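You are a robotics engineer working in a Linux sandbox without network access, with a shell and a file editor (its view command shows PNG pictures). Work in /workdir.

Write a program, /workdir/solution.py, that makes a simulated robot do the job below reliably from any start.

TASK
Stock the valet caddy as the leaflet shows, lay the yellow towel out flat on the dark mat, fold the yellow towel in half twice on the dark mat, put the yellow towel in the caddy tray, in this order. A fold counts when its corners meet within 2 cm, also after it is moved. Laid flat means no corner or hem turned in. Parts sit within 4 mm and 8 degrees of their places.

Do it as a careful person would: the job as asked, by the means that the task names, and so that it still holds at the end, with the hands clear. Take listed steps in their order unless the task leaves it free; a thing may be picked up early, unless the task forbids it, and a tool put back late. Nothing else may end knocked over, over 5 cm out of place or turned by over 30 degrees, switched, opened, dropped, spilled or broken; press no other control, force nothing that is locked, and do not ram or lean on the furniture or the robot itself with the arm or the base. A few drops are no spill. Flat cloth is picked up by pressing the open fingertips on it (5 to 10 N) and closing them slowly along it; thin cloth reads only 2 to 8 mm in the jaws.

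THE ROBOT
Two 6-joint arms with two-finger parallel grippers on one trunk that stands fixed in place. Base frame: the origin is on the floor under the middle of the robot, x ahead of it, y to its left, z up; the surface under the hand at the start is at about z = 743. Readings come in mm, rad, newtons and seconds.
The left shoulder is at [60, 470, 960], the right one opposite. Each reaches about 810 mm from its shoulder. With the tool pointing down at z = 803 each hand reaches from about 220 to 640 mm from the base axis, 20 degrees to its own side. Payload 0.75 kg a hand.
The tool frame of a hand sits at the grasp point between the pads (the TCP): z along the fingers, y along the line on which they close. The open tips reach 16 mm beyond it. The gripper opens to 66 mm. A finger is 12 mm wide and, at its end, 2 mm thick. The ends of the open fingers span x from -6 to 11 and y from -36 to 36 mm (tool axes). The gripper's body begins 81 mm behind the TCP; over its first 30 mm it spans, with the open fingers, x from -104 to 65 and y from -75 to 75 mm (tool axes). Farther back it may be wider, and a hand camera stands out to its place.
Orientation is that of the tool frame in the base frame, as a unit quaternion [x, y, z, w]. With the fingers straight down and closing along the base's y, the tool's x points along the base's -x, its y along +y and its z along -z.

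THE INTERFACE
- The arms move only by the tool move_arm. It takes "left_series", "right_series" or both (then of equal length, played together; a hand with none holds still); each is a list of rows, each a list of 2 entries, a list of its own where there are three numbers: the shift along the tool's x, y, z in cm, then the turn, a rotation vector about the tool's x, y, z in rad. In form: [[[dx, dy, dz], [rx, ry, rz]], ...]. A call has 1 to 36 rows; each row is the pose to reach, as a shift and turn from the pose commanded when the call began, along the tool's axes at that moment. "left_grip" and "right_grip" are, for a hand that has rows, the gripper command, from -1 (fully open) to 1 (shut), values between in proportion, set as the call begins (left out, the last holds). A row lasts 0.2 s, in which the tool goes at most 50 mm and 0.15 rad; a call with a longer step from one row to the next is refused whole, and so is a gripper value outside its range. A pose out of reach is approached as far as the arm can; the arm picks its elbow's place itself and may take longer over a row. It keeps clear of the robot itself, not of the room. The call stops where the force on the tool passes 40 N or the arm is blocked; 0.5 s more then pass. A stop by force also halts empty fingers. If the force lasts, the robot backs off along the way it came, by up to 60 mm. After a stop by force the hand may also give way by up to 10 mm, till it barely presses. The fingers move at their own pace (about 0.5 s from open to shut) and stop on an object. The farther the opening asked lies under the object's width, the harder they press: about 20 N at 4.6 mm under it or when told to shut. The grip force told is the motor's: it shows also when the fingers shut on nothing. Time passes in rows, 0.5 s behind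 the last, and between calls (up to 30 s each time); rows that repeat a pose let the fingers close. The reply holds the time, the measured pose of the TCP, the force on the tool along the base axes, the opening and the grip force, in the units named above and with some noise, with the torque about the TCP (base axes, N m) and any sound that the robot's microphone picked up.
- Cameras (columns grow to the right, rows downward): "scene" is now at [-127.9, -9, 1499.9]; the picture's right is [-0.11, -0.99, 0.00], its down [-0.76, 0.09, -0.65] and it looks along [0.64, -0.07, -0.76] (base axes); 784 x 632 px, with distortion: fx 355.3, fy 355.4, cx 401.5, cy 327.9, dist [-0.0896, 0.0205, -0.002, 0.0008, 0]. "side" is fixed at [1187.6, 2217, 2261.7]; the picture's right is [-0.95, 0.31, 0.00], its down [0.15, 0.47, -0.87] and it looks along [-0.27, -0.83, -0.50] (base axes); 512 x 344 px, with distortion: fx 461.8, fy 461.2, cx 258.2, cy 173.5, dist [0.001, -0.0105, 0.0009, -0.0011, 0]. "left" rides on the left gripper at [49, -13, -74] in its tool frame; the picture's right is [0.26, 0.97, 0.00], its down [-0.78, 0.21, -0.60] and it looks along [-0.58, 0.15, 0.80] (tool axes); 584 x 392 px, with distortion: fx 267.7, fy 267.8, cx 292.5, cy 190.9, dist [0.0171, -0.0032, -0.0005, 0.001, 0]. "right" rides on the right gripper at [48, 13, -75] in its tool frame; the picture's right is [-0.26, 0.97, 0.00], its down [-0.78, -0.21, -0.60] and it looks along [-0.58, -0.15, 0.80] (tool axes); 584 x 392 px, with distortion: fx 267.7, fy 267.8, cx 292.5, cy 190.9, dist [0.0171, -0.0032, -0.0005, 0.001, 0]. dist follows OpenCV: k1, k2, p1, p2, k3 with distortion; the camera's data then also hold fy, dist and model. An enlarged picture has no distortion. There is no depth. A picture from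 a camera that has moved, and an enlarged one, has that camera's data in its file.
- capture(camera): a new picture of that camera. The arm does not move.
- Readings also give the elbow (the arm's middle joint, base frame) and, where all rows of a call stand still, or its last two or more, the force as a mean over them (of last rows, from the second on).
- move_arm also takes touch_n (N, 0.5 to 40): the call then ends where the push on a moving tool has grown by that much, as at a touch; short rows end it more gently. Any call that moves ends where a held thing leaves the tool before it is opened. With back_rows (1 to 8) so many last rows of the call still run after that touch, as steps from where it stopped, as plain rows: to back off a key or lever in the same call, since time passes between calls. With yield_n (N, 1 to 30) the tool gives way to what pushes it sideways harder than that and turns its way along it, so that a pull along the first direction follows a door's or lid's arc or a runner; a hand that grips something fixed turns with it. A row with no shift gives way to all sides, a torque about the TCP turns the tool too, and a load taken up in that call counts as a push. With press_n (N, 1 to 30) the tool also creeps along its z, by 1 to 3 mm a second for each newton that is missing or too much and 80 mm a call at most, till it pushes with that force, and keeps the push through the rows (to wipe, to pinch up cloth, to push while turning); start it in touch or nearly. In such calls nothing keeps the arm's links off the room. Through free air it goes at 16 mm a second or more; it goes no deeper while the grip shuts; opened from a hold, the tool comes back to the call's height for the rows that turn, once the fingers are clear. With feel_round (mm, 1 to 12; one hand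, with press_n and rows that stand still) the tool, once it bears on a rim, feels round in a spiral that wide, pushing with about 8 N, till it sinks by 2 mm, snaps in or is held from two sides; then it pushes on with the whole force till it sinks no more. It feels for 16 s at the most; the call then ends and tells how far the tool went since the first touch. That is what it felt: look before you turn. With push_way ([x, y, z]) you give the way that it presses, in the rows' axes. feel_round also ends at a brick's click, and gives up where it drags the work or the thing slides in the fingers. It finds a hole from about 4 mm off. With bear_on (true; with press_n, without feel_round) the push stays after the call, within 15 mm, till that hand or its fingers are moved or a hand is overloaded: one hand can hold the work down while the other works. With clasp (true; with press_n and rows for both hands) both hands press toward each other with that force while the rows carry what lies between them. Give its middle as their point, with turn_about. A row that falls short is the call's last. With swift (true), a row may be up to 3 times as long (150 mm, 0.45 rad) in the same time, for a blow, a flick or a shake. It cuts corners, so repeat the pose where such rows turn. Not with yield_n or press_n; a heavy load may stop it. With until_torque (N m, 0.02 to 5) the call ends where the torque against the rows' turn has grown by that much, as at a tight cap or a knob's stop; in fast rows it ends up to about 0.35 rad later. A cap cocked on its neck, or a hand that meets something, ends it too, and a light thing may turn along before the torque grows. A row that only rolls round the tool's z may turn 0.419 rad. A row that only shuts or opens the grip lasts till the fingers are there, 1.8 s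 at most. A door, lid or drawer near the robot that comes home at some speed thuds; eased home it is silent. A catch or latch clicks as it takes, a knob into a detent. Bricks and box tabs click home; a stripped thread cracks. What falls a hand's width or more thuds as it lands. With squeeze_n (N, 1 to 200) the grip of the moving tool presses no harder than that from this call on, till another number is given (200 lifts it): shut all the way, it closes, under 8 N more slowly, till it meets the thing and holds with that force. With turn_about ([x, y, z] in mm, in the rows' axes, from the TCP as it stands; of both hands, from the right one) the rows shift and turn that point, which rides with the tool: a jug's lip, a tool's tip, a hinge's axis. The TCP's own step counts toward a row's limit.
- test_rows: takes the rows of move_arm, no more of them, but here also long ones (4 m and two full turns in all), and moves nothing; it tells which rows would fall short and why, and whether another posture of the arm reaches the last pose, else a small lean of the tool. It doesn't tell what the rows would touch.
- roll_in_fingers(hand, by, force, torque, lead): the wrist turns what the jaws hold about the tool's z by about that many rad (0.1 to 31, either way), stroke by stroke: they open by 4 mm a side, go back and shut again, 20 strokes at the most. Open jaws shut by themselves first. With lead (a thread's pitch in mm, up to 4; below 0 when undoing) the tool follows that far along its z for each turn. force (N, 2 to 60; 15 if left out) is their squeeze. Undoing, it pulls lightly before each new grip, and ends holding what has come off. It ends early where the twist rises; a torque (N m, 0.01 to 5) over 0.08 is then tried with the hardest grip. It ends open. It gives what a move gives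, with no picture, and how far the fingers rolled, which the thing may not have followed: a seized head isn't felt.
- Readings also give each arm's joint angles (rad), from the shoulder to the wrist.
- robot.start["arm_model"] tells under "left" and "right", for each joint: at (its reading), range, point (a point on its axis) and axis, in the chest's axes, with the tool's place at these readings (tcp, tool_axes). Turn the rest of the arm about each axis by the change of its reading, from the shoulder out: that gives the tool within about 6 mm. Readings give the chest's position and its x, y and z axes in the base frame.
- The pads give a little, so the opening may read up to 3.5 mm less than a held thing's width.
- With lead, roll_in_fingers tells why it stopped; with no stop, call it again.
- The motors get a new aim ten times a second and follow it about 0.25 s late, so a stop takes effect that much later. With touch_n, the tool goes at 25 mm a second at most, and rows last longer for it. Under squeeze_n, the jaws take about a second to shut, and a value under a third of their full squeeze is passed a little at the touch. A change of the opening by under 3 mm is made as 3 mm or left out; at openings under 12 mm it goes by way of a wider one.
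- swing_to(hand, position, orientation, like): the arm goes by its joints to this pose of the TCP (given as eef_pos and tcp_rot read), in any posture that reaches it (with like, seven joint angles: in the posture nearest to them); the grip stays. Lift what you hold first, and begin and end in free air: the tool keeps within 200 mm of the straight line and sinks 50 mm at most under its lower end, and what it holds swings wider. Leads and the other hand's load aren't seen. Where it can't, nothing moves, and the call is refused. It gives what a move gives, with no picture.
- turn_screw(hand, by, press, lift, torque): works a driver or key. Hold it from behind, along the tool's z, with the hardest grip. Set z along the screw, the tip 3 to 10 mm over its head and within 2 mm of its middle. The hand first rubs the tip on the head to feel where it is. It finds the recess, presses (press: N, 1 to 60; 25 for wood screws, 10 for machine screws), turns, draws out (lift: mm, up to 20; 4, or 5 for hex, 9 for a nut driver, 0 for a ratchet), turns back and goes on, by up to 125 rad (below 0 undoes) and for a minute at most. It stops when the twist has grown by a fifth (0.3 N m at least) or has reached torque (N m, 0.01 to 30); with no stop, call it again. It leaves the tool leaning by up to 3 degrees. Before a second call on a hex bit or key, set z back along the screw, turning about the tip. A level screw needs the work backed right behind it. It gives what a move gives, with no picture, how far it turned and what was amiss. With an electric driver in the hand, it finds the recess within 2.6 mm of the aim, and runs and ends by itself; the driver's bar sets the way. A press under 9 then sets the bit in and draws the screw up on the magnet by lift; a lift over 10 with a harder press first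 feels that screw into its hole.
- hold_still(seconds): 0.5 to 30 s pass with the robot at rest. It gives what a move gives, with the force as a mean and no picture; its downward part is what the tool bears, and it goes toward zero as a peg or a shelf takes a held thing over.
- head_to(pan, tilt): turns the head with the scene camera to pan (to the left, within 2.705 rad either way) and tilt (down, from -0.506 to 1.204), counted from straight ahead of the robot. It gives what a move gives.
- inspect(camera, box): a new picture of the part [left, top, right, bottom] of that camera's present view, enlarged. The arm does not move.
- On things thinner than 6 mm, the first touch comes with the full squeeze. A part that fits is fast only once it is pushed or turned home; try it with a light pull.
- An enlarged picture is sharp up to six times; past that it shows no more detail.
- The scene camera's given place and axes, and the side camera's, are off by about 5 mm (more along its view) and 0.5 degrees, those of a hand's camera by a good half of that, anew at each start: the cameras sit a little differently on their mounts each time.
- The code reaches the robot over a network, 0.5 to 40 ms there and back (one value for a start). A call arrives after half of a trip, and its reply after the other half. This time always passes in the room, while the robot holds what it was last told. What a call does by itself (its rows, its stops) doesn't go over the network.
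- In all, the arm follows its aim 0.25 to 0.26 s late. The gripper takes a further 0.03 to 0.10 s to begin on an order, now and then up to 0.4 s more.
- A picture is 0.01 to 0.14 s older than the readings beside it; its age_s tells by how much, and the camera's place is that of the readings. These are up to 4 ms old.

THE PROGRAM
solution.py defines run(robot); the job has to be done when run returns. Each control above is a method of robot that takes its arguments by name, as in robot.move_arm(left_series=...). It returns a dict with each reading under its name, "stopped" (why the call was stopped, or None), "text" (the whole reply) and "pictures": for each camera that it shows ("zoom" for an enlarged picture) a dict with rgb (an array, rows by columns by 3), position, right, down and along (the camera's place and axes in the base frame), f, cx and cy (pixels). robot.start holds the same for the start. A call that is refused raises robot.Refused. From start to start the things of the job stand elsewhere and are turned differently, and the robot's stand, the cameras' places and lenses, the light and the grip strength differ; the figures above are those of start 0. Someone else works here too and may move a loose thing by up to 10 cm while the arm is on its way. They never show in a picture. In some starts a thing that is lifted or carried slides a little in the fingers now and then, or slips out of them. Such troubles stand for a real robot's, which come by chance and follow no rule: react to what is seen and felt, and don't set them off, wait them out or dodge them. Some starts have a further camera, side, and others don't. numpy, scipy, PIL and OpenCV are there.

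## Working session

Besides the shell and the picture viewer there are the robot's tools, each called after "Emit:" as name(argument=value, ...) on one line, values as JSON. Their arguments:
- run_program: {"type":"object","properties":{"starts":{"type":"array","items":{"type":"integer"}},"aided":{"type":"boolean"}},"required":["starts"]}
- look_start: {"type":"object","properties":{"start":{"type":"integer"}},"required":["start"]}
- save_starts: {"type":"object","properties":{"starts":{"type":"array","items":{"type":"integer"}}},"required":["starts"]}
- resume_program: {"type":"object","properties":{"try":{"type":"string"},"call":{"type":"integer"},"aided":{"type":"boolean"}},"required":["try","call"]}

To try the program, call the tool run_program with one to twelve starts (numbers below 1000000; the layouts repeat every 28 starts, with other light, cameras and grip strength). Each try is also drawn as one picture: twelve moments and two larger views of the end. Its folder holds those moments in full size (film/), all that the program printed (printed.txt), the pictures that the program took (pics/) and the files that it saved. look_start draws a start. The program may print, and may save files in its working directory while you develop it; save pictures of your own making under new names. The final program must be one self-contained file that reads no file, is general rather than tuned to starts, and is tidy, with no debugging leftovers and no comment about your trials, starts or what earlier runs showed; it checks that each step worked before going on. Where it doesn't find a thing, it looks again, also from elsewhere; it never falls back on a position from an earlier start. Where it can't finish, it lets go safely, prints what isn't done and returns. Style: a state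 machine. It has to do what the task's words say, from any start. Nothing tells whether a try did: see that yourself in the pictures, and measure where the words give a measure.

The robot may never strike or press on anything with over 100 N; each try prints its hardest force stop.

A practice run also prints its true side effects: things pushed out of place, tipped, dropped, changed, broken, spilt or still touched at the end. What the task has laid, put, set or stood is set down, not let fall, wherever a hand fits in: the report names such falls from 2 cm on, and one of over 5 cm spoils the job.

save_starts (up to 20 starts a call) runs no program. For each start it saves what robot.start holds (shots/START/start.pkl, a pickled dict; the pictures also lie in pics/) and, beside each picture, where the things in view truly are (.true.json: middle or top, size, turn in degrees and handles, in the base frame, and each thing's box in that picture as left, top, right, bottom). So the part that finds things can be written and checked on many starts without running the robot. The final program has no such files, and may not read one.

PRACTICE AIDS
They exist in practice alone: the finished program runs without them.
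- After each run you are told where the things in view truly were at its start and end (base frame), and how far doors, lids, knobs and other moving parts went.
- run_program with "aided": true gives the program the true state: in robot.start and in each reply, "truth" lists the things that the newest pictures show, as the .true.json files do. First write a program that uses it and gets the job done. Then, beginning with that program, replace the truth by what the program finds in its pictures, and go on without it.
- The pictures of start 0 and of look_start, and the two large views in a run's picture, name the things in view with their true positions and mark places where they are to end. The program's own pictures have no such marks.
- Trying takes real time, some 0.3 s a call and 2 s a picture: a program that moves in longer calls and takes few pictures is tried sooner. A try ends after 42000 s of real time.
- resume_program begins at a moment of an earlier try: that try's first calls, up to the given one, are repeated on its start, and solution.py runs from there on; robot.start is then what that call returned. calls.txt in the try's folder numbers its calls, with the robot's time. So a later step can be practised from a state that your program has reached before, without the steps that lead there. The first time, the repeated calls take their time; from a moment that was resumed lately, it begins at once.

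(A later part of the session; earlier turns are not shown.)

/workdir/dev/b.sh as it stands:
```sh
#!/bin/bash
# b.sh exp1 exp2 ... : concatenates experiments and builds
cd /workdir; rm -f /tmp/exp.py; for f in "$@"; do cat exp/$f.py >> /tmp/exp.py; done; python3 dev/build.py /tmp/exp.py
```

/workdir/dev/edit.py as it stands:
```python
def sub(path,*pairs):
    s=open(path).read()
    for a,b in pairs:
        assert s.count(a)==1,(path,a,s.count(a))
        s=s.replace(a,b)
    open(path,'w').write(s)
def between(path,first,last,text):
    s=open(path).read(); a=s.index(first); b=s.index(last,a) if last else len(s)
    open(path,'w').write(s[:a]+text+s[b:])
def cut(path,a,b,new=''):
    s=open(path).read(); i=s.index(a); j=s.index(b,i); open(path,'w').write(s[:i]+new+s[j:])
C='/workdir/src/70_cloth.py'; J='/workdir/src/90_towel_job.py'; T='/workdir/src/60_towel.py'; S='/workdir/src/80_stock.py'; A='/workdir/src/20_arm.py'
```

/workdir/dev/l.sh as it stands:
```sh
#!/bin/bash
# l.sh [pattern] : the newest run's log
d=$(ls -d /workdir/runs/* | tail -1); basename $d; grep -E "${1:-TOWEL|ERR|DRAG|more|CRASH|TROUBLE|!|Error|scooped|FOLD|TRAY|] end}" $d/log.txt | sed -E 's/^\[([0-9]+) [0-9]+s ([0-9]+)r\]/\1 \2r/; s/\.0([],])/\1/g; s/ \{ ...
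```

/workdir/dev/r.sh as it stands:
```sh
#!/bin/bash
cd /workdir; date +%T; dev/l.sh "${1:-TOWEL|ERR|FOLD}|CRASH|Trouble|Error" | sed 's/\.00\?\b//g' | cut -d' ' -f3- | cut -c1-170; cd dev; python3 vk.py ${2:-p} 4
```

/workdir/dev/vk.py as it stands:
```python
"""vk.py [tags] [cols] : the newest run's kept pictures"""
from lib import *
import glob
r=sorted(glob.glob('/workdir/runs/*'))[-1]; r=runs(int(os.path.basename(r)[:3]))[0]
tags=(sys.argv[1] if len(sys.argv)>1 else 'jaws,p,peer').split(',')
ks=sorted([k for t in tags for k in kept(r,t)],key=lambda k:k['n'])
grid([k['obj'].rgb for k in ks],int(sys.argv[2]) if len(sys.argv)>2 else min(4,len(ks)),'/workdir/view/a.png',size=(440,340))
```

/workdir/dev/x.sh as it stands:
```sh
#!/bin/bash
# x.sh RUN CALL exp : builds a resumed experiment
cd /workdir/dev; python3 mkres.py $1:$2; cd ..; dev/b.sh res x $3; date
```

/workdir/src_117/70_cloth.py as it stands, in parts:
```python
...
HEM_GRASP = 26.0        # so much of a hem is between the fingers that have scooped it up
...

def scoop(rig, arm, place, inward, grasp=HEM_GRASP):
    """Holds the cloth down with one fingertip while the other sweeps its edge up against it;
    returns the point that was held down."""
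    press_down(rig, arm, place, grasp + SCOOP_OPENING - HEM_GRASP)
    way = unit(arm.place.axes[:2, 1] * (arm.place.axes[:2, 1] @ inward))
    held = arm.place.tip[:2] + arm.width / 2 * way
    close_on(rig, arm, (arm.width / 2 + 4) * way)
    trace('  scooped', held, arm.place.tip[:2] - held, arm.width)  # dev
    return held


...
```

```bash
cd /workdir; cat exp/x8.py; cat exp/x.py; cat exp/full.py; cat dev/hooks.py
```

```text
Job.shot=lambda j: snap('p',at(j.left_at,760.),(150,150,20))
MODE='squeeze'; D=33.
def main(robot):
    job,rig,L,R=begin(robot); arm=R; job.seek_towel(); rig.rest(L)
    q=job.towel.quad(); c0=towel('p0'); F0=job.towel.box()[0]
    apex,outs=job.towel.corner(NEAR_LEFT); inward=-unit(outs.sum(0)); size=SIDE/2*2**.5
    if MODE=='side': cs,inward=job.towel.hem(*NEAR_HEM); apex=np.mean(cs,0); size=SIDE/2
    held=apex+D*inward; drop=size-D; best=None
    for ang in ((.25,.75) if MODE!='side' else (0,.5,1)):
        way=heading(job.caddy.yaw+ang*math.pi); end=job.caddy.world(TRAY_MIDDLE)+(length(held-q.mean(0))+4)*way; turn=wrap(bearing(-way)-bearing(inward))
        for roll in (-1.5,1.5):
            y0=arm.azimuth(held)+roll
            g=pinch_place(arm,held,across(inward),MAT_Z+2,y0) if MODE=='squeeze' else scoop_place(arm,held,inward,MAT_Z,4,y0,grasp=D)
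            if not g: continue
            yaw=arm.azimuth(end)+wrap(g.yaw+turn-arm.azimuth(end)); last=Place(np.zeros(3),yaw).with_tip(at(end,TRAY_Z+14))
            cost=abs(yaw-g.yaw)+3*abs(g.tilt)+9*(clearance(last,38,arm.obstacles)<5)+9*(abs(yaw-arm.azimuth(end))>2.7)+9*((end-(drop+70)*way)[0]<DECK_X+45)
            if best is None or cost<best[0]: best=(cost,g,last,way,turn)
    cost,g,last,way,turn=best; trace('ERR plan',cost,g.yaw,g.tilt,last.yaw,way)
    if MODE=='squeeze':
        press_down(rig,arm,g,66.); rig.press({arm:STILL},PRESS,rows=11,opening=0.,squeeze_n=16); rig.go({arm:arm.place.shifted(10*UP)},speed=50)
    else: held=scoop(rig,arm,g,inward,D)
    def rel(tag,a):
        c=towel(tag); M=np.array([[math.sin(a),-math.cos(a),0],[math.cos(a),math.sin(a),0],[0,0,1]]); P=c[ORDER]
        trace('ERR',tag,(P-P[1])[[0,2,3]]@M.T,fold_dist(c).max(),arm.width)
    rel('held',F0.yaw); job.shot()
    track=over_rim(last.tip[:2],way,drop); high=HOLE_Z+BOTTLE.height+drop+45
    track[:,0]=track[:,0].clip(DECK_X+50)
    if MODE!='side': track[:2,2]-=[10,22]
    job.left_at=job.caddy.world(TRAY_MIDDLE)
    lead(rig,{arm:[at(held+20*inward,MAT_Z+.5*drop),at(held+.6*drop*inward,MAT_Z+drop),at(held+.6*drop*inward,high)]},speed=90)
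    snap('p',arm.place.tip-80*UP,(110,110,110))
    lead(rig,{arm:[at(track[0],high)]},{arm:last.yaw},speed=100)
    lead(rig,{arm:track[:1]},pause=3); snap('p',arm.place.tip-80*UP,(110,110,110))
    lead(rig,{arm:track[1:]},speed=70); let_lie(rig,{arm:way}); rel('tray',F0.yaw+turn)
    rig.go({arm:arm.within_reach(Place(at([300,-650],1000.),arm.place.yaw))}); job.shot()
ORDER=[1,2,3,0]
run=guarded(main)
def begin(robot):
    job=resumed(robot,Job); T=refresh_truth()
    job.layout={p:job.caddy.local(T[p.name]['centre']) for p in PARTS}; job.seated=list(PARTS)
    for a in job.rig.arms: a.obstacles=job.standing()
    job.left_at=np.array(T['yellow towel']['centre'][:2]); job.towel=True; job.cycle=0; Dev.jaws=False
    return job,job.rig,*job.rig.arms
def VARIANT(job): return 0
def top_view(job,tag='end',h=180):
    job.rig.go({a:a.within_reach(Place(at([300,330*a.side],950.),a.place.yaw)) for a in job.rig.arms})
    c=towel(tag); trace('FOLD',fold_dist(c)); T=Dev.cur.T['yellow towel']; snap('p',at(np.array(T['centre']),750.),(h,h,10))
def examine(*a): pass
LAY={0: (0, [484, -532], 0.47), 1: (0, [439, -522], 0.7), 2: (0, [498, -536], -0.02), 3: (0, [388, -419], -1.68), 4: (0, [420, -564], -0.82), 5: (0, [531, -583], -0.54), 6: (0, [467, -399], -1.2), 7: (0, [491, -479], -1.45), 8: (0, [418, -484], 0.28), 9: (0, [474, -373], -0.98), 10: (0, [502, -479], -2.95), 11: (0, [420, -424], 0.03), 12: (0, [402, -473], -0.68), 13: (0, [350, -482], 0.1), 14: (0, [414, -460], -1.27), 15: (0, [440, -464], 1.19), 16: (0, [397, -395], 0.12), 17: (0, [453, -480], -1.75), 18: (0, [405, -509], 0.28), 19: (0, [394, -407], 1.54), 20: (0, [442, -457], -1.68), 21: (0, [417, -451], -1.52), 22: (0, [368, -381], 1.68), 23: (0, [476, -385], 0.35), 24: (0, [471, -518], -1.26), 25: (0, [513, -365], -0.21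), 26: (0, [473, -358], 2.88), 27: (0, [501, -549], 0.45)}
ORDER=[0, 1, 3, 4, 6, 9, 10, 13, 16, 19, 22, 24]
def VARIANT(job): return {v: i for i, v in enumerate(ORDER)}[LAYOUT(job)] + getattr(job, 'cycle', 0)
def LAYOUT(job): return min(ORDER, key=lambda n: length(job.caddy.origin - LAY[n][1]) + 100 * abs(wrap(job.caddy.yaw - LAY[n][2])))
BUDGET = 3500
def layers(job, tag):
    d = job.before[:, :2] - job.before[:, :2].mean(0)
    return towel(tag)[[int((d @ w).argmax()) for w in ([-1,-1],[1,-1],[1,1],[-1,1])]]
def match(job):
    rig = job.rig; L = layers(job, 'x'); style = VARIANT(job) // 3 % 2
    def pull(t, s, d, tag):
        p = L[t, :2] - [40 * s, 35]
        if style: d = d * [0, 1]; p = p - [0, 75 * (d[1] < 0)]
        arm = min(rig.arms, key=lambda a: length(p - a.shoulder[:2])); rig.rest(rig.other(arm))
        trace('VARIANT match', style, 'far' if s > 0 else 'near', 'uv', np.array([d[1], s * d[0]])); drag(rig, arm, p, d, MAT_Z + 2 * LAYER); return layers(job, tag)
    with suppress(Trouble):
        n = 0
        for _ in range(3):
            for b, t, s in ((0, 1, 1), (3, 2, -1)):
                d = (L[b] - L[t])[:2]
                if 5 < (abs(d[1]) if style else length(d)) < 40 and n < 5: L = pull(t, s, d + 3 * unit(d), 'matched'); n += 1
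    job.seek_towel()
def rehearse(job):
    rig = job.rig; arm = rig.right; hems = [((FAR_LEFT, NEAR_LEFT), 36., 'left'), (FAR_HEM, 36., 'far'), (NEAR_HEM, 48., 'near')]
    k = VARIANT(job) % 4
    hem, grasp, name = hems[k % 2]; trace('VARIANT rehearse', name)
    if name == 'left': rig.rest(arm); arm = rig.left
    corners, inward = job.towel.hem(*hem); held = np.mean(corners, 0) + (FRINGE + grasp) * inward
    place = scoop_place(arm, held, inward, MAT_Z, 4, arm.azimuth(held), grasp=grasp)
    if place:
        held = scoop(rig, arm, place, inward, grasp); trace('FOLD held', fold_dist(towel('held3')), arm.width, place.tilt)
        if has_cloth(arm):
            drop, tilts = SIDE / 2 - grasp, {arm: place.tilt}
            lead(rig, {arm: [at(held + 20 * inward, MAT_Z + 0.5 * drop), at(held + 0.6 * drop * inward, MAT_Z + drop), at(held + 0.6 * drop * inward, MAT_Z + drop + 60)]}, tilts=tilts, speed=90)
            track = skimming(held + 10 * inward, -inward, drop); track[-1, 2] += 4
            lead(rig, {arm: track[:1]}, tilts=tilts, pause=3); towel('hang4')
            lead(rig, {arm: track[1:]}, tilts=tilts, speed=70); towel('down')
        let_lie(rig, {arm: -inward}); job.seek_towel(); trace('FRAME', job.towel.box()[0].yaw); towel('again'); rig.rest(rig.left)
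    hem, grasp, name = hems[(1, 0, 2, 2)[k]]; globals().update(STACK_HEM=hem, STACK_GRASP=grasp); trace('VARIANT stow', name)
def tidy(job):
    rig = job.rig; L = layers(job, 'x')
    for tag in ('pulled1', 'pulled2'):
        d = (L[:3].mean(0) - L[3])[:2]; m = L[:, :2].mean(0)
        if not 7 < length(d) < 45: return
        trace('VARIANT tidy', d); drag(rig, rig.right, L[3, :2] + 45 * unit(job.towel.middle - m), unit(d) * min(length(d), 15), TRAY_Z + 4 * LAYER); L = layers(job, tag)
def examine(job,arm,tag,feel=True):
    rig=job.rig; c=np.array(refresh_truth()['yellow towel']['own_corners'])
    try:
        if tag=='strip':
            q=job.towel.quad(); rig.rest(rig.right)
            for n in (0,1):
                outs=[unit(q[n]-q[n-s]) for s in (1,3)]; way=unit(LEFTWARD+(.3 if n==0 else -.5)*AHEAD)
                with suppress(Trouble):
                    v=peer(rig,arm,q[n],way,.55); refresh_truth(); keep('peer',v,p=q[n],outward=way,outs=outs,slant=.55,stage=tag)
            return
        if fold_dist(c).max()>70: return
        q=job.towel.quad(); n=length(q-c[:,:2].mean(0)).argmin(); outs=[unit(q[n]-q[n-s]) for s in (1,3)]; out=unit(sum(outs))
        rig.rest(rig.other(arm))
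        for way,slant in ((out,0.),(out,.6),(unit(3*outs[0]+outs[1]),.7),(unit(outs[0]+3*outs[1]),.7))[:2]:
            with suppress(Trouble):
                v=peer(rig,arm,q[n],way,slant); refresh_truth(); keep('peer',v,p=q[n],outward=way,outs=outs,slant=slant,stage=tag)
    except Trouble as t: trace('no examine',t)
def run_job(job, state):
    job.cycle = 0
    while True:
        try:
            if state is State.DONE: job.cycle += 1; state = State.FIND_TOWEL
            if _time.time() - Dev.cur.t0 > BUDGET - {State.DRAW_OUT:600,State.SPREAD:1100,State.FOLD_ONCE:100,State.FOLD_AGAIN:400}.get(state,0) and state.value < State.STOW.value: return
            trace('==', state.name)
            if job.caddy: save_job(job)
            if state is State.DRAW_OUT:
                ph, op = ((90, 44.), (90, 34.), (45, 38.))[VARIANT(job) % 3]; globals().update(PINCH_WAY=heading(math.radians(ph)), PINCH_OPENING=op); trace('VARIANT pinch', ph, op)
            was, state = state, getattr(job, state.name.lower())()
            if was is State.OPEN_OUT:
                job.find_towel(); o = job.towel
                state = State.FOLD_ONCE if abs(o.box()[0].yaw) < .3 and o.measures(WHOLE, 35, 15, 35) else State.DRAW_OUT
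                job.cycle += state is State.DRAW_OUT
        except Exception as trouble:
            trace('TROUBLE' if isinstance(trouble, Trouble) else 'CRASH', trouble if isinstance(trouble, Trouble) else _tb.format_exc()[-700:].replace('\n', ' '))
            job.failures[state] += 1
            if sum(job.failures.values()) > 12: return
            try: job.let_go()
            except Trouble as t: trace('TROUBLE letting go', t); job.rig.stay(job.rig.arms, 3, opening=40.)
            if state.value >= State.FOLD_ONCE.value: job.cycle += 1
            if state.value >= State.FIND_TOWEL.value or job.failures[State.FIND_PARTS] >= 2:
                state = State.FIND_TOWEL; job.feet = {}
            elif state in (State.HAND_OVER, State.SEAT_PART, State.CHECK_STOCK):
                state = State.FIND_CADDY
def main(robot): run_job(Job(robot),State.CALIBRATE)
run=guarded(main)
# ---- development hooks
import pickle as _pickle, time as _time, os as _os, traceback as _tb
class Dev:
    cur=None; first=0
    def __init__(s,robot):
        s._r=robot; s.start=robot.start; s.Refused=robot.Refused; s.n=0; s.t=robot.start.get('time',0); s.t0=_time.time()
        s.f=open('log.txt','w'); s.T={}; s.calls=open('calls.pkl','wb'); Dev.cur=s; s._note('start',{},robot.start); s.k=0; s.pics=[]
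        _os.makedirs('dbg',exist_ok=True)
    def _note(s,name,kw,r):
        for t in r.get('truth') or []: s.T[t['name']]=t
        s.t=r.get('time',s.t)
        _pickle.dump((s.n,name,kw,{k:v for k,v in r.items() if k!='pictures'}),s.calls); s.calls.flush()
    def __getattr__(s,name):
        def call(**kw):
            s.n+=1; r=getattr(s._r,name)(**kw); s._note(name,kw,r)
            extra=[l for l in r['text'].split('\n') if any(w in l for w in ('stopped','reach','sound','heard','left the','slip','thud','click')) and 'as much as was asked' not in l]
            if extra and name!='test_rows': trace('   !',name,' | '.join(extra)[:260])
            return r
        return call
def _fmt(a):
    if isinstance(a,np.ndarray): return str(np.round(a.astype(float),1 if np.abs(a).max(initial=0)>5 else 2).tolist()).replace(' ','')
    if isinstance(a,(float,np.floating)): return '%.2f'%a
    if isinstance(a,(list,tuple)): return '['+','.join(_fmt(x) for x in a)+']'
    return str(a)
def trace(*a):
    s=Dev.cur; print(f'[{s.n+Dev.first} {s.t:.0f}s {_time.time()-s.t0:.0f}r]',*[_fmt(x) for x in a],file=s.f,flush=True)
def keep(tag,obj=None,**kw):
    """saves views (as png + pickle) or other objects"""
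    s=Dev.cur; s.k+=1; base=f'dbg/{s.k:03d}_{tag}'
    def pack(o):
        if isinstance(o,View):
            d=dict(o.__dict__); d['rgb']=cv2.imencode('.png',o.rgb)[1]; d['free']=cv2.imencode('.png',o.free.astype(np.uint8))[1]
            return ('View',{k:v for k,v in d.items() if k in('rgb','free','origin','axes','lens','distortion','size','joints','eye')})
        if isinstance(o,(Frame,Place)): return (type(o).__name__,dict(o.__dict__))
        if isinstance(o,Arm): return o.name
        if isinstance(o,(list,tuple)): return [pack(x) for x in o]
        if isinstance(o,dict): return {pack(k):pack(x) for k,x in o.items()}
        return o
    _pickle.dump(dict(obj=pack(obj),truth=dict(s.T),n=s.n,**pack(kw)),open(base+'.pkl','wb'))
def refresh_truth():
    s=Dev.cur; s.capture(camera='scene'); return s.T
def snap(tag,c,h):
    """scene zoom for my own eyes"""
    s=Dev.cur; v=View(s.start['pictures']['scene']) if 'scene' in s.start['pictures'] else getattr(s,'_sv',None) if '_sv' in s.__dict__ else None
    if v is None: v=s._sv=View(s.capture(camera='scene')['pictures']['scene'])
    P=np.array([[c[0]+a*h[0],c[1]+b*h[1],c[2]+e*h[2]] for a in (-1,1) for b in (-1,1) for e in (-1,1)])
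    uv=v.project(P); lo=np.maximum(uv.min(0),0); hi=np.minimum(uv.max(0),[783,631])
    z=View(s.inspect(camera='scene',box=[int(lo[0]),int(lo[1]),int(hi[0]),int(hi[1])])['pictures']['zoom']); keep(tag,z); return z
def guarded(fn):
    def run(robot):
        d=Dev(robot)
        try: fn(d)
        except Exception: trace('CRASH',_tb.format_exc()[-900:]); print('CRASH',_tb.format_exc()[-200:])
        trace('end')
    return run
def report(part):
    if not Dev.cur.T: return
    T=refresh_truth(); t=T['valet caddy']; F=Frame(np.array(t['centre'][:2]),math.radians(t['yaw']))
    trace('RESULT',part.colour,F.local(T[part.name]['centre']),T[part.name]['centre'][2],T[part.name]['tilt'],t['centre'])
def towel(tag=''):
    T=refresh_truth(); t=T['yellow towel']; c=np.array(t['own_corners'])
    trace('TOWEL',tag,c,'open',t['lies_open'],'top',t['top_z'],{k:v for k,v in t.items() if k not in('name','centre','corners','top_z','own_corners','lies_open','box')})
    return c
def save_job(job,name='job'):
    rig=job.rig
    d=dict(start={k:v for k,v in Dev.cur.start.items() if k!='pictures'},arms=[dict(offsets=a.offsets,mount=a.mount,lag=a.lag,gains=a.gains) for a in rig.arms],
           mat=(job.mat.origin,job.mat.yaw),caddy=(job.caddy.origin,job.caddy.yaw) if job.caddy else None,n=Dev.cur.n,first=Dev.first)
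    _pickle.dump(d,open(name+'.pkl','wb')); trace('SAVED',name)
def scene(mat,tag,z=800.,h=(260,330,80)): return snap(tag,at(mat.origin+[0,40],z),h)
def jaws(rig,arm,tag='jaws'):
    if not Dev.jaws: return
    u,w=(292+(35 if arm.name=='left' else -35)*0,150)
    z=rig._true_view(arm,Dev.cur.inspect(camera=arm.name,box=[u-110,w-100,u+110,w+120])['pictures']['zoom']); keep(tag,z)
Dev.jaws=True
def fold_dist(c):
    d=length(c[:,None]-c[None]); return np.round(d[np.triu_indices(4,1)])
def closeup(rig,arm,p,tag='close',half=45):
    try:
        pl=arm.viewpoints(p,260,HOVER_Z-20)[0]; rig.travel(arm,pl,height=HOVER_Z,opening=FULL_OPENING,pause=2)
    except (Trouble,IndexError) as t: trace('no closeup',t); return
    v=rig.look(arm); P=np.array(p)+half*np.array([[1,1,0],[1,-1,0],[-1,1,0],[-1,-1,0],[0,0,.6]]); keep(tag,rig.enlarge(arm,v,P),p=p)
def sweep_truth(outwards):
    T=refresh_truth()
    if not T: return ''
    d=Dev.before[:,:2]-Dev.before[:,:2].mean(0); L=np.array(T['yellow towel']['own_corners'])[[int((d@w).argmax()) for w in ([1,-1],[-1,-1],[-1,1],[1,1])]]
    tip=Dev.rig.right.place.tip
    return ' '.join('L%d(%d,%d,%d)'%(i+1,*np.round(outwards@(p-tip)[:2]),round(p[2]-MAT_Z)) for i,p in enumerate(L) if length(p-tip)<150)
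_rig_init=Rig.__init__
def _rig_new(s,r): _rig_init(s,r); Dev.rig=s
Rig.__init__=_rig_new
```

```bash
cd /workdir; grep -h "FOLD held\|TRAY\|VARIANT stow\|FOLD2" runs/11[346]_*/log.txt | cut -c1-150 | head -40; sed -i "s/^MODE='squeeze'; D=33./MODE='side'; D=44./" exp/x8.py; dev/x.sh 116_start292 624 x8
```

```text
[812 1383s 2704r] FOLD2 [20.0,18.0,29.0,8.0,9.0,16.0]
[847 1434s 2774r] FOLD held [20.0,17.0,30.0,7.0,10.0,16.0] 5.60
[855 1454s 2867r] == CHECK_TRAY
[860 1458s 2872r] TRAY [8.4,0.5] [22.0,24.0,28.0,11.0,6.0,15.0]
[1319 2326s 4857r] FOLD2 [23.0,20.0,15.0,26.0,25.0,13.0]
[1352 2372s 4923r] FOLD held [24.0,25.0,18.0,25.0,19.0,11.0] 3.00
[1360 2392s 5010r] == CHECK_TRAY
[1367 2397s 5018r] TRAY [21.8,3.8] [19.0,14.0,5.0,26.0,18.0,10.0]
[836 1430s 2961r] FOLD2 [6.0,7.0,8.0,8.0,8.0,2.0]
[865 1468s 3009r] FOLD held [10.0,8.0,9.0,9.0,10.0,2.0] 6.50
[873 1490s 3104r] == CHECK_TRAY
[880 1496s 3112r] TRAY [7.4,-1.3] [11.0,16.0,4.0,20.0,13.0,15.0]
[572 934s 1673r] FOLD2 [6.0,11.0,16.0,10.0,14.0,17.0]
[601 974s 1728r] FOLD held [5.0,11.0,17.0,9.0,15.0,18.0] 3.00
[609 994s 1825r] == CHECK_TRAY
[616 1001s 1834r] TRAY [0.8,-19.9] [2.0,9.0,22.0,8.0,21.0,16.0]
[546 895s 1579r] FOLD2 [9.0,8.0,23.0,5.0,25.0,22.0]
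[576 936s 1643r] FOLD held [9.0,9.0,24.0,7.0,26.0,22.0] 10.00
[584 957s 1748r] == CHECK_TRAY
[589 961s 1754r] TRAY [6.3,-5.0] [5.0,24.0,29.0,19.0,31.0,41.0]
[762 1318s 2682r] FOLD2 [21.0,9.0,7.0,27.0,20.0,7.0]
[797 1369s 2742r] FOLD held [19.0,14.0,10.0,27.0,21.0,7.0] 7.90
[805 1389s 2804r] == CHECK_TRAY
[810 1394s 2809r] TRAY [46.8,-9.5] [31.0,118.0,100.0,93.0,70.0,33.0]
[1010 1708s 3066r] FOLD2 [9.0,22.0,33.0,22.0,27.0,27.0]
[1032 1744s 3115r] FOLD held [10.0,28.0,39.0,32.0,43.0,22.0] 5.70 -0.00
[679 1128s 2081r] FOLD2 [18.0,14.0,13.0,8.0,13.0,6.0]
[701 1164s 2127r] FOLD held [19.0,21.0,27.0,7.0,14.0,8.0] 3.90 -0.00
[874 1436s 2723r] FOLD2 [14.0,12.0,9.0,13.0,9.0,4.0]
[896 1470s 2764r] FOLD held [14.0,6.0,11.0,13.0,8.0,6.0] 3.80 0.10
[909 1493s 2816r] VARIANT stow far
[925 1518s 2858r] FOLD held [20.0,85.0,32.0,82.0,31.0,56.0] 9.20 0.25
[933 1542s 2928r] == CHECK_TRAY
[940 1548s 2936r] TRAY [38.0,-5.4] [33.0,165.0,12.0,195.0,43.0,154.0]
[644 1057s 1917r] FOLD2 [38.0,25.0,29.0,30.0,19.0,23.0]
[657 1078s 1958r] FOLD held [39.0,20.0,25.0,31.0,23.0,18.0] 4.00 0.70
[667 1097s 2015r] VARIANT stow near
[681 1118s 2047r] FOLD held [38.0,31.0,49.0,39.0,53.0,18.0] 3.20 -0.00
[689 1140s 2143r] == CHECK_TRAY
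[692 1143s 2147r] TRAY [20.2,-3.0] [16.0,51.0,40.0,38.0,31.0,22.0]
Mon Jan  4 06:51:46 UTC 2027
```

Emit:
resume_program(try="116_start292", call=624, aided=true)

```text
start 292: the program ran to its end; ended at 986 s after 30 calls; force stops 0; side effects: none; picture: runs/118_start292/film.png
truly, at the start (base frame, mm): valet caddy middle [402.0, -473.0, 760.0], turned -39.0 degrees; glass cleaner bottle middle [254.0, 250.0, 800.0], turned -56.0 degrees; wax bottle middle [371.0, 210.0, 800.0], turned -97.0 degrees; wheel cleaner bottle middle [263.0, 426.0, 800.0], turned 154.0 degrees; touch-up paint stick middle [235.0, 361.0, 782.0], turned 161.0 degrees; lacquer stick middle [261.0, 180.0, 782.0], turned 65.0 degrees; door seal stick middle [488.0, 434.0, 782.0], turned -55.0 degrees; lock oil stick middle [323.0, 308.0, 782.0], turned 12.0 degrees; yellow towel middle [526.0, 283.0, 758.0], its own corners [[506.0, 312.0, 742.0], [609.0, 226.0, 760.0], [596.0, 243.0, 778.0], [374.0, 334.0, 741.0]], 30% lying open; dark mat top [435.0, -60.0, 743.0], turned -90.0 degrees; caddy tray top [365.0, -519.0, 744.0], turned -39.0 degrees
truly, at the end (base frame, mm): valet caddy middle [402.0, -473.0, 760.0], turned -39.0 degrees; glass cleaner bottle middle [428.0, -331.0, 808.0], turned -106.0 degrees; wax bottle middle [482.0, -374.0, 808.0], turned -178.0 degrees; wheel cleaner bottle middle [535.0, -415.0, 808.0], turned -157.0 degrees; touch-up paint stick middle [385.0, -372.0, 790.0], turned 136.0 degrees; lacquer stick middle [425.0, -403.0, 790.0], turned 57.0 degrees; door seal stick middle [465.0, -435.0, 790.0], turned -128.0 degrees; lock oil stick middle [505.0, -468.0, 790.0], turned -31.0 degrees; yellow towel middle [360.0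, -517.0, 752.0], its own corners [[351.0, -614.0, 751.0], [373.0, -618.0, 745.0], [355.0, -624.0, 745.0], [361.0, -627.0, 746.0]], 25% lying open; dark mat top [435.0, -60.0, 743.0], turned -90.0 degrees; caddy tray top [365.0, -519.0, 744.0], turned -39.0 degrees
```

```bash
cd /workdir; dev/r.sh "ERR|TOWEL" p
```

```text
06:54:03
118_start292
TOWEL p0 [[448,-181,749],[453,-169,744],[449,-192,744],[460,-187,745]] open 0.26 top 768
ERR plan 0.61 1.51 -0 0.90 [-0.78,0.62]
TOWEL held [[435,-182,749],[453,-169,744],[442,-190,744],[450,-188,745]] open 0.22 top 788
ERR held [[-21.4,10.2,0],[-2.3,7.9,1],[-7.7,-7.3,5]] 24 5.50
TOWEL tray [[351,-614,751],[373,-618,745],[355,-624,745],[361,-627,746]] open 0.25 top 781
ERR tray [[-15.6,10.7,0],[-1.2,6.6,1],[-5.6,-9.2,6]] 23 38.50
```

View /workdir/view/a.png

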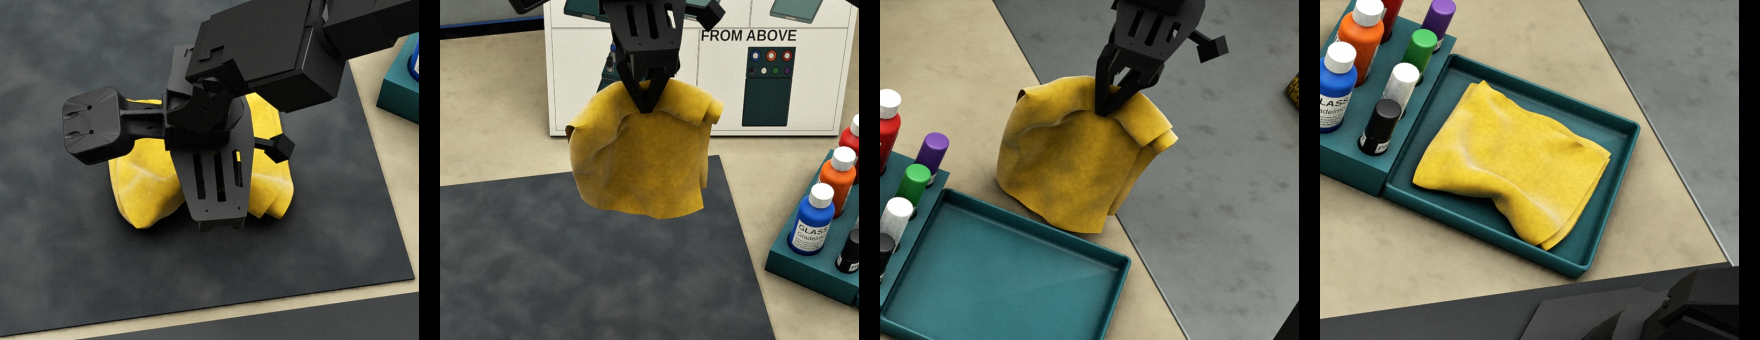

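```bash
cd /workdir; grep -h "scooped\|pressed\|pinched" runs/118_*/log.txt; python3 - <<'E'
import sys; sys.path.insert(0,'dev')
from edit import *
sub(C,("def scoop(rig, arm, place, inward, grasp=HEM_GRASP):","def scoop(rig, arm, place, inward, grasp=HEM_GRASP, beyond=4.0):"),("(arm.width / 2 + 4) * way","(arm.width / 2 + beyond) * way"))
sub('exp/x8.py',("held=scoop(rig,arm,g,inward,D)","held=scoop(rig,arm,g,inward,D,BEY)"),("D=44.","D=44.; BEY=13."))
E
dev/x.sh 116_start292 624 x8
```

```text
[638 960s 13r]   pressed [314.3,-103.7,749.3] [-6.6,-10.5,9.4]
[639 962s 19r]   pinched [345.9,-102.9,747.3] 12.50
[640 963s 22r]   scooped [342.3,-105.2] [3.3,1.52] 5.50
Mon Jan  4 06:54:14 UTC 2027
```

Emit:
resume_program(try="116_start292", call=624, aided=true)

```text
start 292: the program ran to its end; ended at 986 s after 30 calls; force stops 0; side effects: none; picture: runs/119_start292/film.png
truly, at the start (base frame, mm): valet caddy middle [402.0, -473.0, 760.0], turned -39.0 degrees; glass cleaner bottle middle [254.0, 250.0, 800.0], turned -56.0 degrees; wax bottle middle [371.0, 210.0, 800.0], turned -97.0 degrees; wheel cleaner bottle middle [263.0, 426.0, 800.0], turned 154.0 degrees; touch-up paint stick middle [235.0, 361.0, 782.0], turned 161.0 degrees; lacquer stick middle [261.0, 180.0, 782.0], turned 65.0 degrees; door seal stick middle [488.0, 434.0, 782.0], turned -55.0 degrees; lock oil stick middle [323.0, 308.0, 782.0], turned 12.0 degrees; yellow towel middle [526.0, 283.0, 758.0], its own corners [[506.0, 312.0, 742.0], [609.0, 226.0, 760.0], [596.0, 243.0, 778.0], [374.0, 334.0, 741.0]], 30% lying open; dark mat top [435.0, -60.0, 743.0], turned -90.0 degrees; caddy tray top [365.0, -519.0, 744.0], turned -39.0 degrees
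truly, at the end (base frame, mm): valet caddy middle [402.0, -473.0, 760.0], turned -39.0 degrees; glass cleaner bottle middle [428.0, -331.0, 808.0], turned -106.0 degrees; wax bottle middle [482.0, -374.0, 808.0], turned -178.0 degrees; wheel cleaner bottle middle [535.0, -415.0, 808.0], turned -157.0 degrees; touch-up paint stick middle [385.0, -372.0, 790.0], turned 136.0 degrees; lacquer stick middle [425.0, -403.0, 790.0], turned 57.0 degrees; door seal stick middle [465.0, -435.0, 790.0], turned -128.0 degrees; lock oil stick middle [505.0, -468.0, 790.0], turned -31.0 degrees; yellow towel middle [356.0, -506.0, 751.0], its own corners [[354.0, -603.0, 750.0], [376.0, -605.0, 745.0], [350.0, -614.0, 745.0], [363.0, -615.0, 746.0]], 25% lying open; dark mat top [435.0, -60.0, 743.0], turned -90.0 degrees; caddy tray top [365.0, -519.0, 744.0], turned -39.0 degrees
```

```bash
cd /workdir; dev/r.sh "ERR|TOWEL|scooped|pinched" p
```

```text
06:56:21
119_start292
TOWEL p0 [[448,-181,749],[453,-169,744],[449,-192,744],[460,-187,745]] open 0.26 top 768
ERR plan 0.61 1.51 -0 0.90 [-0.78,0.62]
  pinched [350.5,-108,746] 18.80
  scooped [342,-103.6] [8.9,-4.5] 4
TOWEL held [[438,-182,749],[453,-169,744],[442,-191,744],[451,-189,745]] open 0.22 top 791
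ERR held [[-22.3,10.3,0],[-2.3,8.9,1],[-8.9,-4.3,5]] 25 4
TOWEL tray [[354,-603,750],[376,-605,745],[350,-614,745],[363,-615,746]] open 0.25 top 778
ERR tray [[-22.7,15.5,0],[-7,11,1],[-11.2,-3.3,5]] 28 38
```

View /workdir/view/a.png

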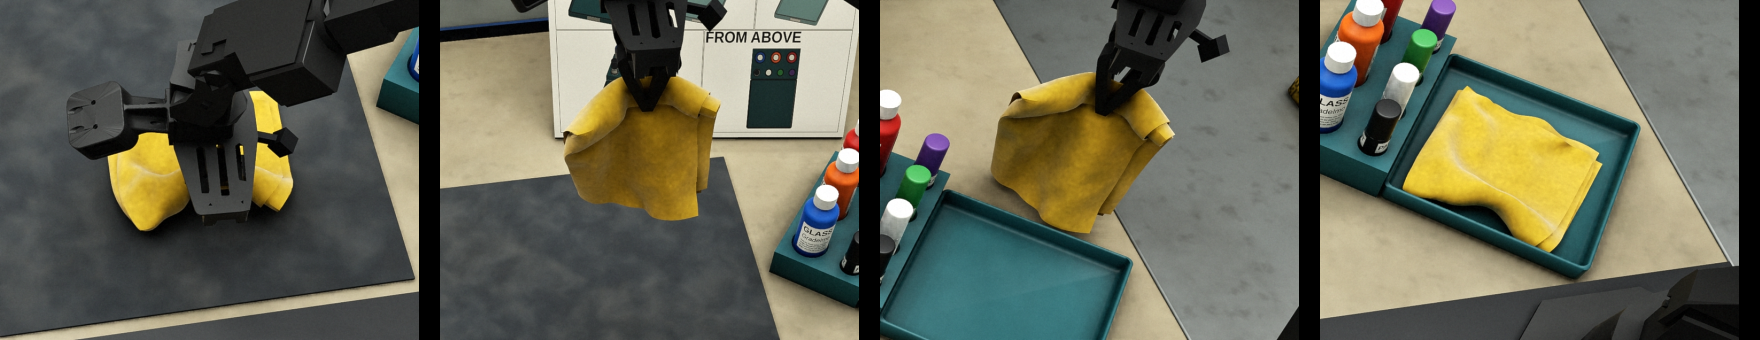

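```bash
cd /workdir; grep -h "SWEEP\|==" runs/115_*/log.txt runs/116_*/log.txt | cut -d' ' -f4- | sed 's/\.00\?\b//g' | cut -c1-170
```

```text
== FIND_TOWEL
== FOLD_ONCE
== MATCH_ONCE
 trace('==',st.name); save_job(job); st=getattr(job,st.name.lower())(); job.shot()
== FIND_TOWEL
== FOLD_ONCE
== MATCH_ONCE
SWEEP [0,0] reach [34.6,37.7] edge [0,0] L3(37,29,9) L4(34,37,1)
SWEEP [7.1,7.1] reach [34,33.4] edge [6.4,2.8] L3(37,29,12) L4(27,30,1)
SWEEP [-9.6,13.6] reach [42.4,32.7] edge [-1.8,8.7] L3(37,30,6) L4(43,24,1)
SWEEP end [-2.44,2.61] [-0.23,2.98] L3(36,30,8) L4(36,35,1)
SWEEP [0,0] reach [36.1,48.7] edge [0,0] L1(33,38,1) L2(26,54,1)
SWEEP [10,5] reach [30.5,47] edge [4.37,3.32] L1(23,33,1) L2(27,49,1)
SWEEP [4.5,10.3] reach [32.3,46.8] edge [0.6,8.4] L1(29,28,1) L2(27,50,1)
SWEEP [9.9,-8.6] reach [32.5,49.1] edge [6.2,-8.1] L1(23,47,1) L2(31,49,4)
SWEEP [7,-17.9] reach [33.2,53.6] edge [4.1,-13] L1(26,56,1) L2(33,46,8)
SWEEP end [3.6,-7.2] [3.6,-6.1] L1(29,45,1) L2(32,46,6)
== FOLD_AGAIN
== MATCH_AGAIN
SWEEP [0,0] reach [45.7,41.9] edge [0,0] L1(41,27,1) L2(37,44,1) L3(45,36,5) L4(31,29,10)
SWEEP [6.1,5.7] reach [41.7,37] edge [2.08,0.77] L1(35,21,1) L2(31,39,1) L3(40,32,5) L4(31,27,12)
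SWEEP [13,11.6] reach [40.8,34.1] edge [8.1,3.8] L1(28,15,1) L2(26,36,1) L3(38,32,8) L4(31,27,10)
SWEEP end [4.1,6.9] [2.8,7.9] L1(37,20,1) L2(34,42,1) L3(46,37,5) L4(31,28,12)
== STOW
== CHECK_TRAY
 trace('==',st.name); save_job(job); st=getattr(job,st.name.lower())(); job.shot()
```

```bash
cd /workdir; cat dev/uv.py; python3 dev/uv.py 114 | cut -c1-260 | head -120
```

```text
"""uv.py RUN [starts]: corner offsets per step. u toward the open long side, v toward the open end (outward positive)"""
import sys,re,glob,numpy as np,math,os
run=sys.argv[1]; starts=sys.argv[2:] or sorted((d.split('start')[1] for d in glob.glob(f'/workdir/runs/{run}_start*')),key=int)
f=lambda d:'(%d,%d,%d)'%tuple(np.round(d))
TAGS=os.environ.get('TAGS','turned,matched,held,smoothed,fold2,held3,hang4,tray,tidied').split(',')
for s in starts:
    order=None; out=[]; laid=None; frame=0; last=''
    for l in open(f'/workdir/runs/{run}_start{s}/log.txt'):
        if 'LAID' in l: laid=float(l.split()[-2])
        if 'FRAME' in l: frame=float(l.split()[-1])
        if 'TROUBLE' in l and order is not None: out.append('!'+l.split('TROUBLE')[1].strip()[-25:])
        if 'VARIANT' in l: out.append('<'+l.split('VARIANT')[1].strip()+'>')
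        if '== FIND_TOWEL' in l: order=None
        m=re.search(r'TOWEL (\S+) (\[\[.*?\]\])',l)
        if not m: continue
        c=np.array(eval(m[2])); tag=m[1]
        if tag=='before':
            d=c[:,:2]-c[:,:2].mean(0); order=[int((d@w).argmax()) for w in ([1,-1],[-1,-1],[-1,1],[1,1])]; out.append('\n'+s+'@'+l[1:].split()[0]); laid=None; frame=0
        if order is None or tag not in TAGS: continue
        L=c[order]
        if tag==last=='matched': out.pop()
        last=tag
        if tag in('fold1','turned','matched','held'):
            v=(L[0]-L[3])[:2]; v/=np.linalg.norm(v); u=np.array([v[1],-v[0]]); R=np.array([[*u,0],[*v,0],[0,0,1]])
            out.append(f'{tag} {f(R@(L[1]-L[0]))}{f(R@(L[2]-L[3])*[1,-1,1])}')
        else:
            a=laid if laid is not None and tag in('in','tray','tidied','hang4') else frame
            R=np.array([[math.sin(a),-math.cos(a),0],[math.cos(a),math.sin(a),0],[0,0,1]])
            out.append(('\n   ' if tag in('smoothed','held3') else '')+f'{tag} '+''.join(f(R@(p-L[1])) for p in L[[0,2,3]])+'=%d'%np.linalg.norm(L[:,None]-L,axis=-1).max())
    if out: print(' '.join(out).lstrip('\n'))
<pinch 90 44.00> <pinch 90 34.00> <pinch 90 34.00> <pinch 90 34.00> <pinch 90 34.00> <pinch 90 34.00> <pinch 90 34.00> <pinch 90 34.00> <pinch 45 38.00> <pinch 45 38.00> <pinch 45 38.00> <pinch 45 38.00>
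<pinch 90 34.00> <pinch 45 38.00> <pinch 45 38.00> <pinch 45 38.00> 
309@852 turned (-28,-13,10)(-1,-14,-9) <match 0 far uv [31.8,-12.1]> matched (6,11,8)(1,-15,-9) matched (5,11,8)(9,5,-9) matched (-6,-9,8)(15,-3,-9) matched (-7,-10,9)(3,1,-13) matched (4,10,8)(4,1,-13) held (4,10,8)(4,0,-19) fold2 (-4,-8,0)(-18,-20,20)(-20,5,
   held3 (-5,-6,-6)(-1,-16,36)(-12,0,25)=43 !reach [ 476. -161.  915.]
<pinch 45 38.00> <pinch 45 38.00> <pinch 45 38.00> <pinch 45 38.00> <pinch 90 44.00> <pinch 90 34.00> <pinch 90 34.00>
<pinch 90 44.00> <pinch 90 34.00> 
312@559 turned (9,8,0)(-6,19,-22) <match 1 far uv [-10.0,0.0]> matched (-7,3,2)(-6,19,-23) matched (0,-1,-2)(-6,19,-23) held (0,-1,-2)(-10,12,-20) fold2 (5,3,0)(0,2,13)(10,9,0)=17 <rehearse left> 
   held3 (-1,7,4)(1,11,25)(3,13,6)=27 !reach [ 448. -178.  915.] <pinch 45 38.00> <pinch 90 44.00> 
312@890 turned (6,-11,-15)(-11,44,-1) <match 0 far uv [-8.6,-13.5]> matched (1,15,-6)(-10,45,-1) matched (-1,4,-8)(-10,45,-1)
<pinch 45 38.00> <pinch 45 38.00> <pinch 45 38.00> <pinch 45 38.00> <pinch 90 44.00> <pinch 90 44.00> <pinch 90 44.00> <pinch 90 34.00> <pinch 90 34.00> <pinch 90 34.00>
<pinch 90 44.00> <pinch 90 34.00> <pinch 45 38.00> <pinch 45 38.00> 
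318@721 turned (26,-17,-3)(11,-25,5) <match 0 far uv [-28.5,-19.7]> matched (-12,-3,-19)(9,-27,4) matched (-11,-2,-19)(-11,-4,3) matched (0,-7,-9)(-11,-5,3) matched (1,-7,-9)(7,0,-1) matched (3,-5,-10)(8,0,-1) held (3,-5,-10)(23,1,5) fold2 (-3,-3,1)(-4,-12,-1)
   held3 (4,-4,-3)(5,-12,-1)(-3,-2,5)=14 hang4 (1,22,53)(13,23,62)(-3,32,63)=70 <stow far> 
   held3 (-41,37,-9)(-58,58,7)(-50,68,-9)=84 tray (-70,137,1)(-101,167,1)(-73,148,1)=194
<pinch 90 34.00> <pinch 90 34.00> <pinch 45 38.00> <pinch 45 38.00> <pinch 45 38.00> <pinch 45 38.00>
<pinch 45 38.00> <pinch 90 44.00> <pinch 90 34.00> <pinch 90 34.00> <pinch 90 34.00> <pinch 45 38.00>
<pinch 90 44.00> <pinch 90 44.00> <pinch 90 44.00> <pinch 90 44.00> <pinch 90 44.00> <pinch 90 34.00> <pinch 90 34.00> <pinch 45 38.00>
<pinch 90 34.00> <pinch 90 34.00> <pinch 90 34.00> <pinch 90 34.00> <pinch 45 38.00> <pinch 90 44.00> <pinch 90 44.00>
<pinch 45 38.00> <pinch 45 38.00> 
332@538 turned (59,-3,2)(-34,-12,0) <match 1 near uv [38.0,-0.0]> matched (60,3,0)(-5,-2,0) held (60,1,0)(-10,-2,-11) fold2 (-36,-11,-5)(-18,-22,7)(-15,0,12)=38 <rehearse far> 
   held3 (-38,-7,-7)(-24,-20,-1)(-20,-5,10)=38 hang4 (-21,16,-4)(-23,-15,5)(-33,-18,16)=41 <stow near> 
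   held3 (-38,-5,0)(-30,24,6)(-30,42,9)=52 tray (7,9,-11)(-33,-18,1)(-30,4,2)=50 <tidy [-17.3,-29.7]> <tidy [-11.0,-20.7]> <pinch 90 44.00> <pinch 90 44.00> <pinch 90 44.00>
```

```bash
cd /workdir; TAGS=turned,matched,held,placed,rough,smoothed,fold2,held3,tray python3 dev/uv.py 116 | cut -c1-330; grep -h "TOWEL \(placed\|rough\|smoothed\)\|ERR\|smooth" runs/116_*/log.txt | cut -d' ' -f1,4- | cut -c1-150; sed -e 's/\[1,-1\],\[-1,-1\],\[-1,1\],\[1,1\]/[1,-1],[-1,-1],[-1,1],[1,1]/' dev/uv.py >/dev/null; grep -h "FOLD rough\|FOLD2" runs/11[0-3]_*/log.txt | cut -d' ' -f4- | sed 's/\.0//g' | paste - - | head -30
```

```text
292@459 turned (6,2,1)(3,-7,2) matched (5,4,1)(7,-8,1) held (4,4,1)(2,-2,5) placed (-17,6,0)(-12,-22,29)(-15,-25,25)=40 rough (-17,6,0)(-8,2,3)(-18,-12,12)=24 
   smoothed (-17,4,0)(-8,8,3)(-14,-5,7)=17 fold2 (-23,3,0)(-5,11,1)(-11,-1,5)=23 
   held3 (-23,3,0)(-4,12,1)(-11,0,5)=23 tray (-30,-42,0)(-58,102,4)(-86,111,10)=163
[459 ERR true [0.8,5.7]
[472 ERR landed [-1.59,1.38,0.76] [-0.94,-0.24,0.74]
[473 ERR shut [-0.83,0.17,0.77] [-0.47,1.01,0.56] [2.00,2.20]
[477 ERR end [432.0,-40.0] [322.4,-211.3,904.8] [540.9,-212.2,919.1]
[558 ERR scooped right 3.20
[565 ERR scooped left 10.80
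[566 ERR held [32.1,22.3] [31.8,-20.1] [10.80,3.20]
[570 ERR lower [455.6,-166.4] [455.9,-179.3]
[574 TOWEL placed [[422.0,-171.0,769.0],[453.0,-169.0,744.0],[447.0,-186.0,744.0],[425.0,-174.0,773.0]] open 0.25 top 773.00 {}
[574 ERR tips [0.15,-1.41,1.88] [-0.41,0.46,0.09]
[584 TOWEL rough [[435.0,-168.0,756.0],[453.0,-169.0,744.0],[447.0,-186.0,744.0],[449.0,-178.0,747.0]] open 0.26 top 775.00 {}
[592   smooth [-51.9,32.2,748.3] 13.00 [-7.3,-6.5,6.5]
[593   smooth [-44.4,31.2,748.3] 26.20 [-11.1,-6.7,8.0]
[594   smooth [-37.2,28.6,748.5] 39.80 [-10.2,-5.4,8.3]
[595   smooth [-28.2,24.6,748.7] 53.00 [-8.8,-4.6,9.6]
[596   smooth [-22.5,21.9,749.1] 66.00 [-9.5,-3.5,8.3]
[598 TOWEL smoothed [[444.0,-172.0,751.0],[453.0,-169.0,744.0],[449.0,-186.0,744.0],[457.0,-178.0,747.0]] open 0.26 top 769.00 {}
FOLD rough [25,25,34,3,35,32]	FOLD2 [27,41,36,15,39,46]
FOLD rough [25,3,13,28,25,14]	FOLD2 [19,24,5,38,21,22]
FOLD rough [17,13,31,11,16,24]	FOLD2 [20,18,29,8,9,16]
FOLD rough [55,20,15,58,56,14]	FOLD2 [23,20,15,26,25,13]
FOLD rough [9,7,7,14,13,2]	FOLD2 [6,7,8,8,8,2]
FOLD rough [11,13,16,12,20,24]	FOLD2 [6,11,16,10,14,17]
FOLD rough [8,6,24,6,29,27]	FOLD2 [9,8,23,5,25,22]
FOLD rough [21,14,13,29,21,8]	FOLD2 [21,9,7,27,20,7]
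```

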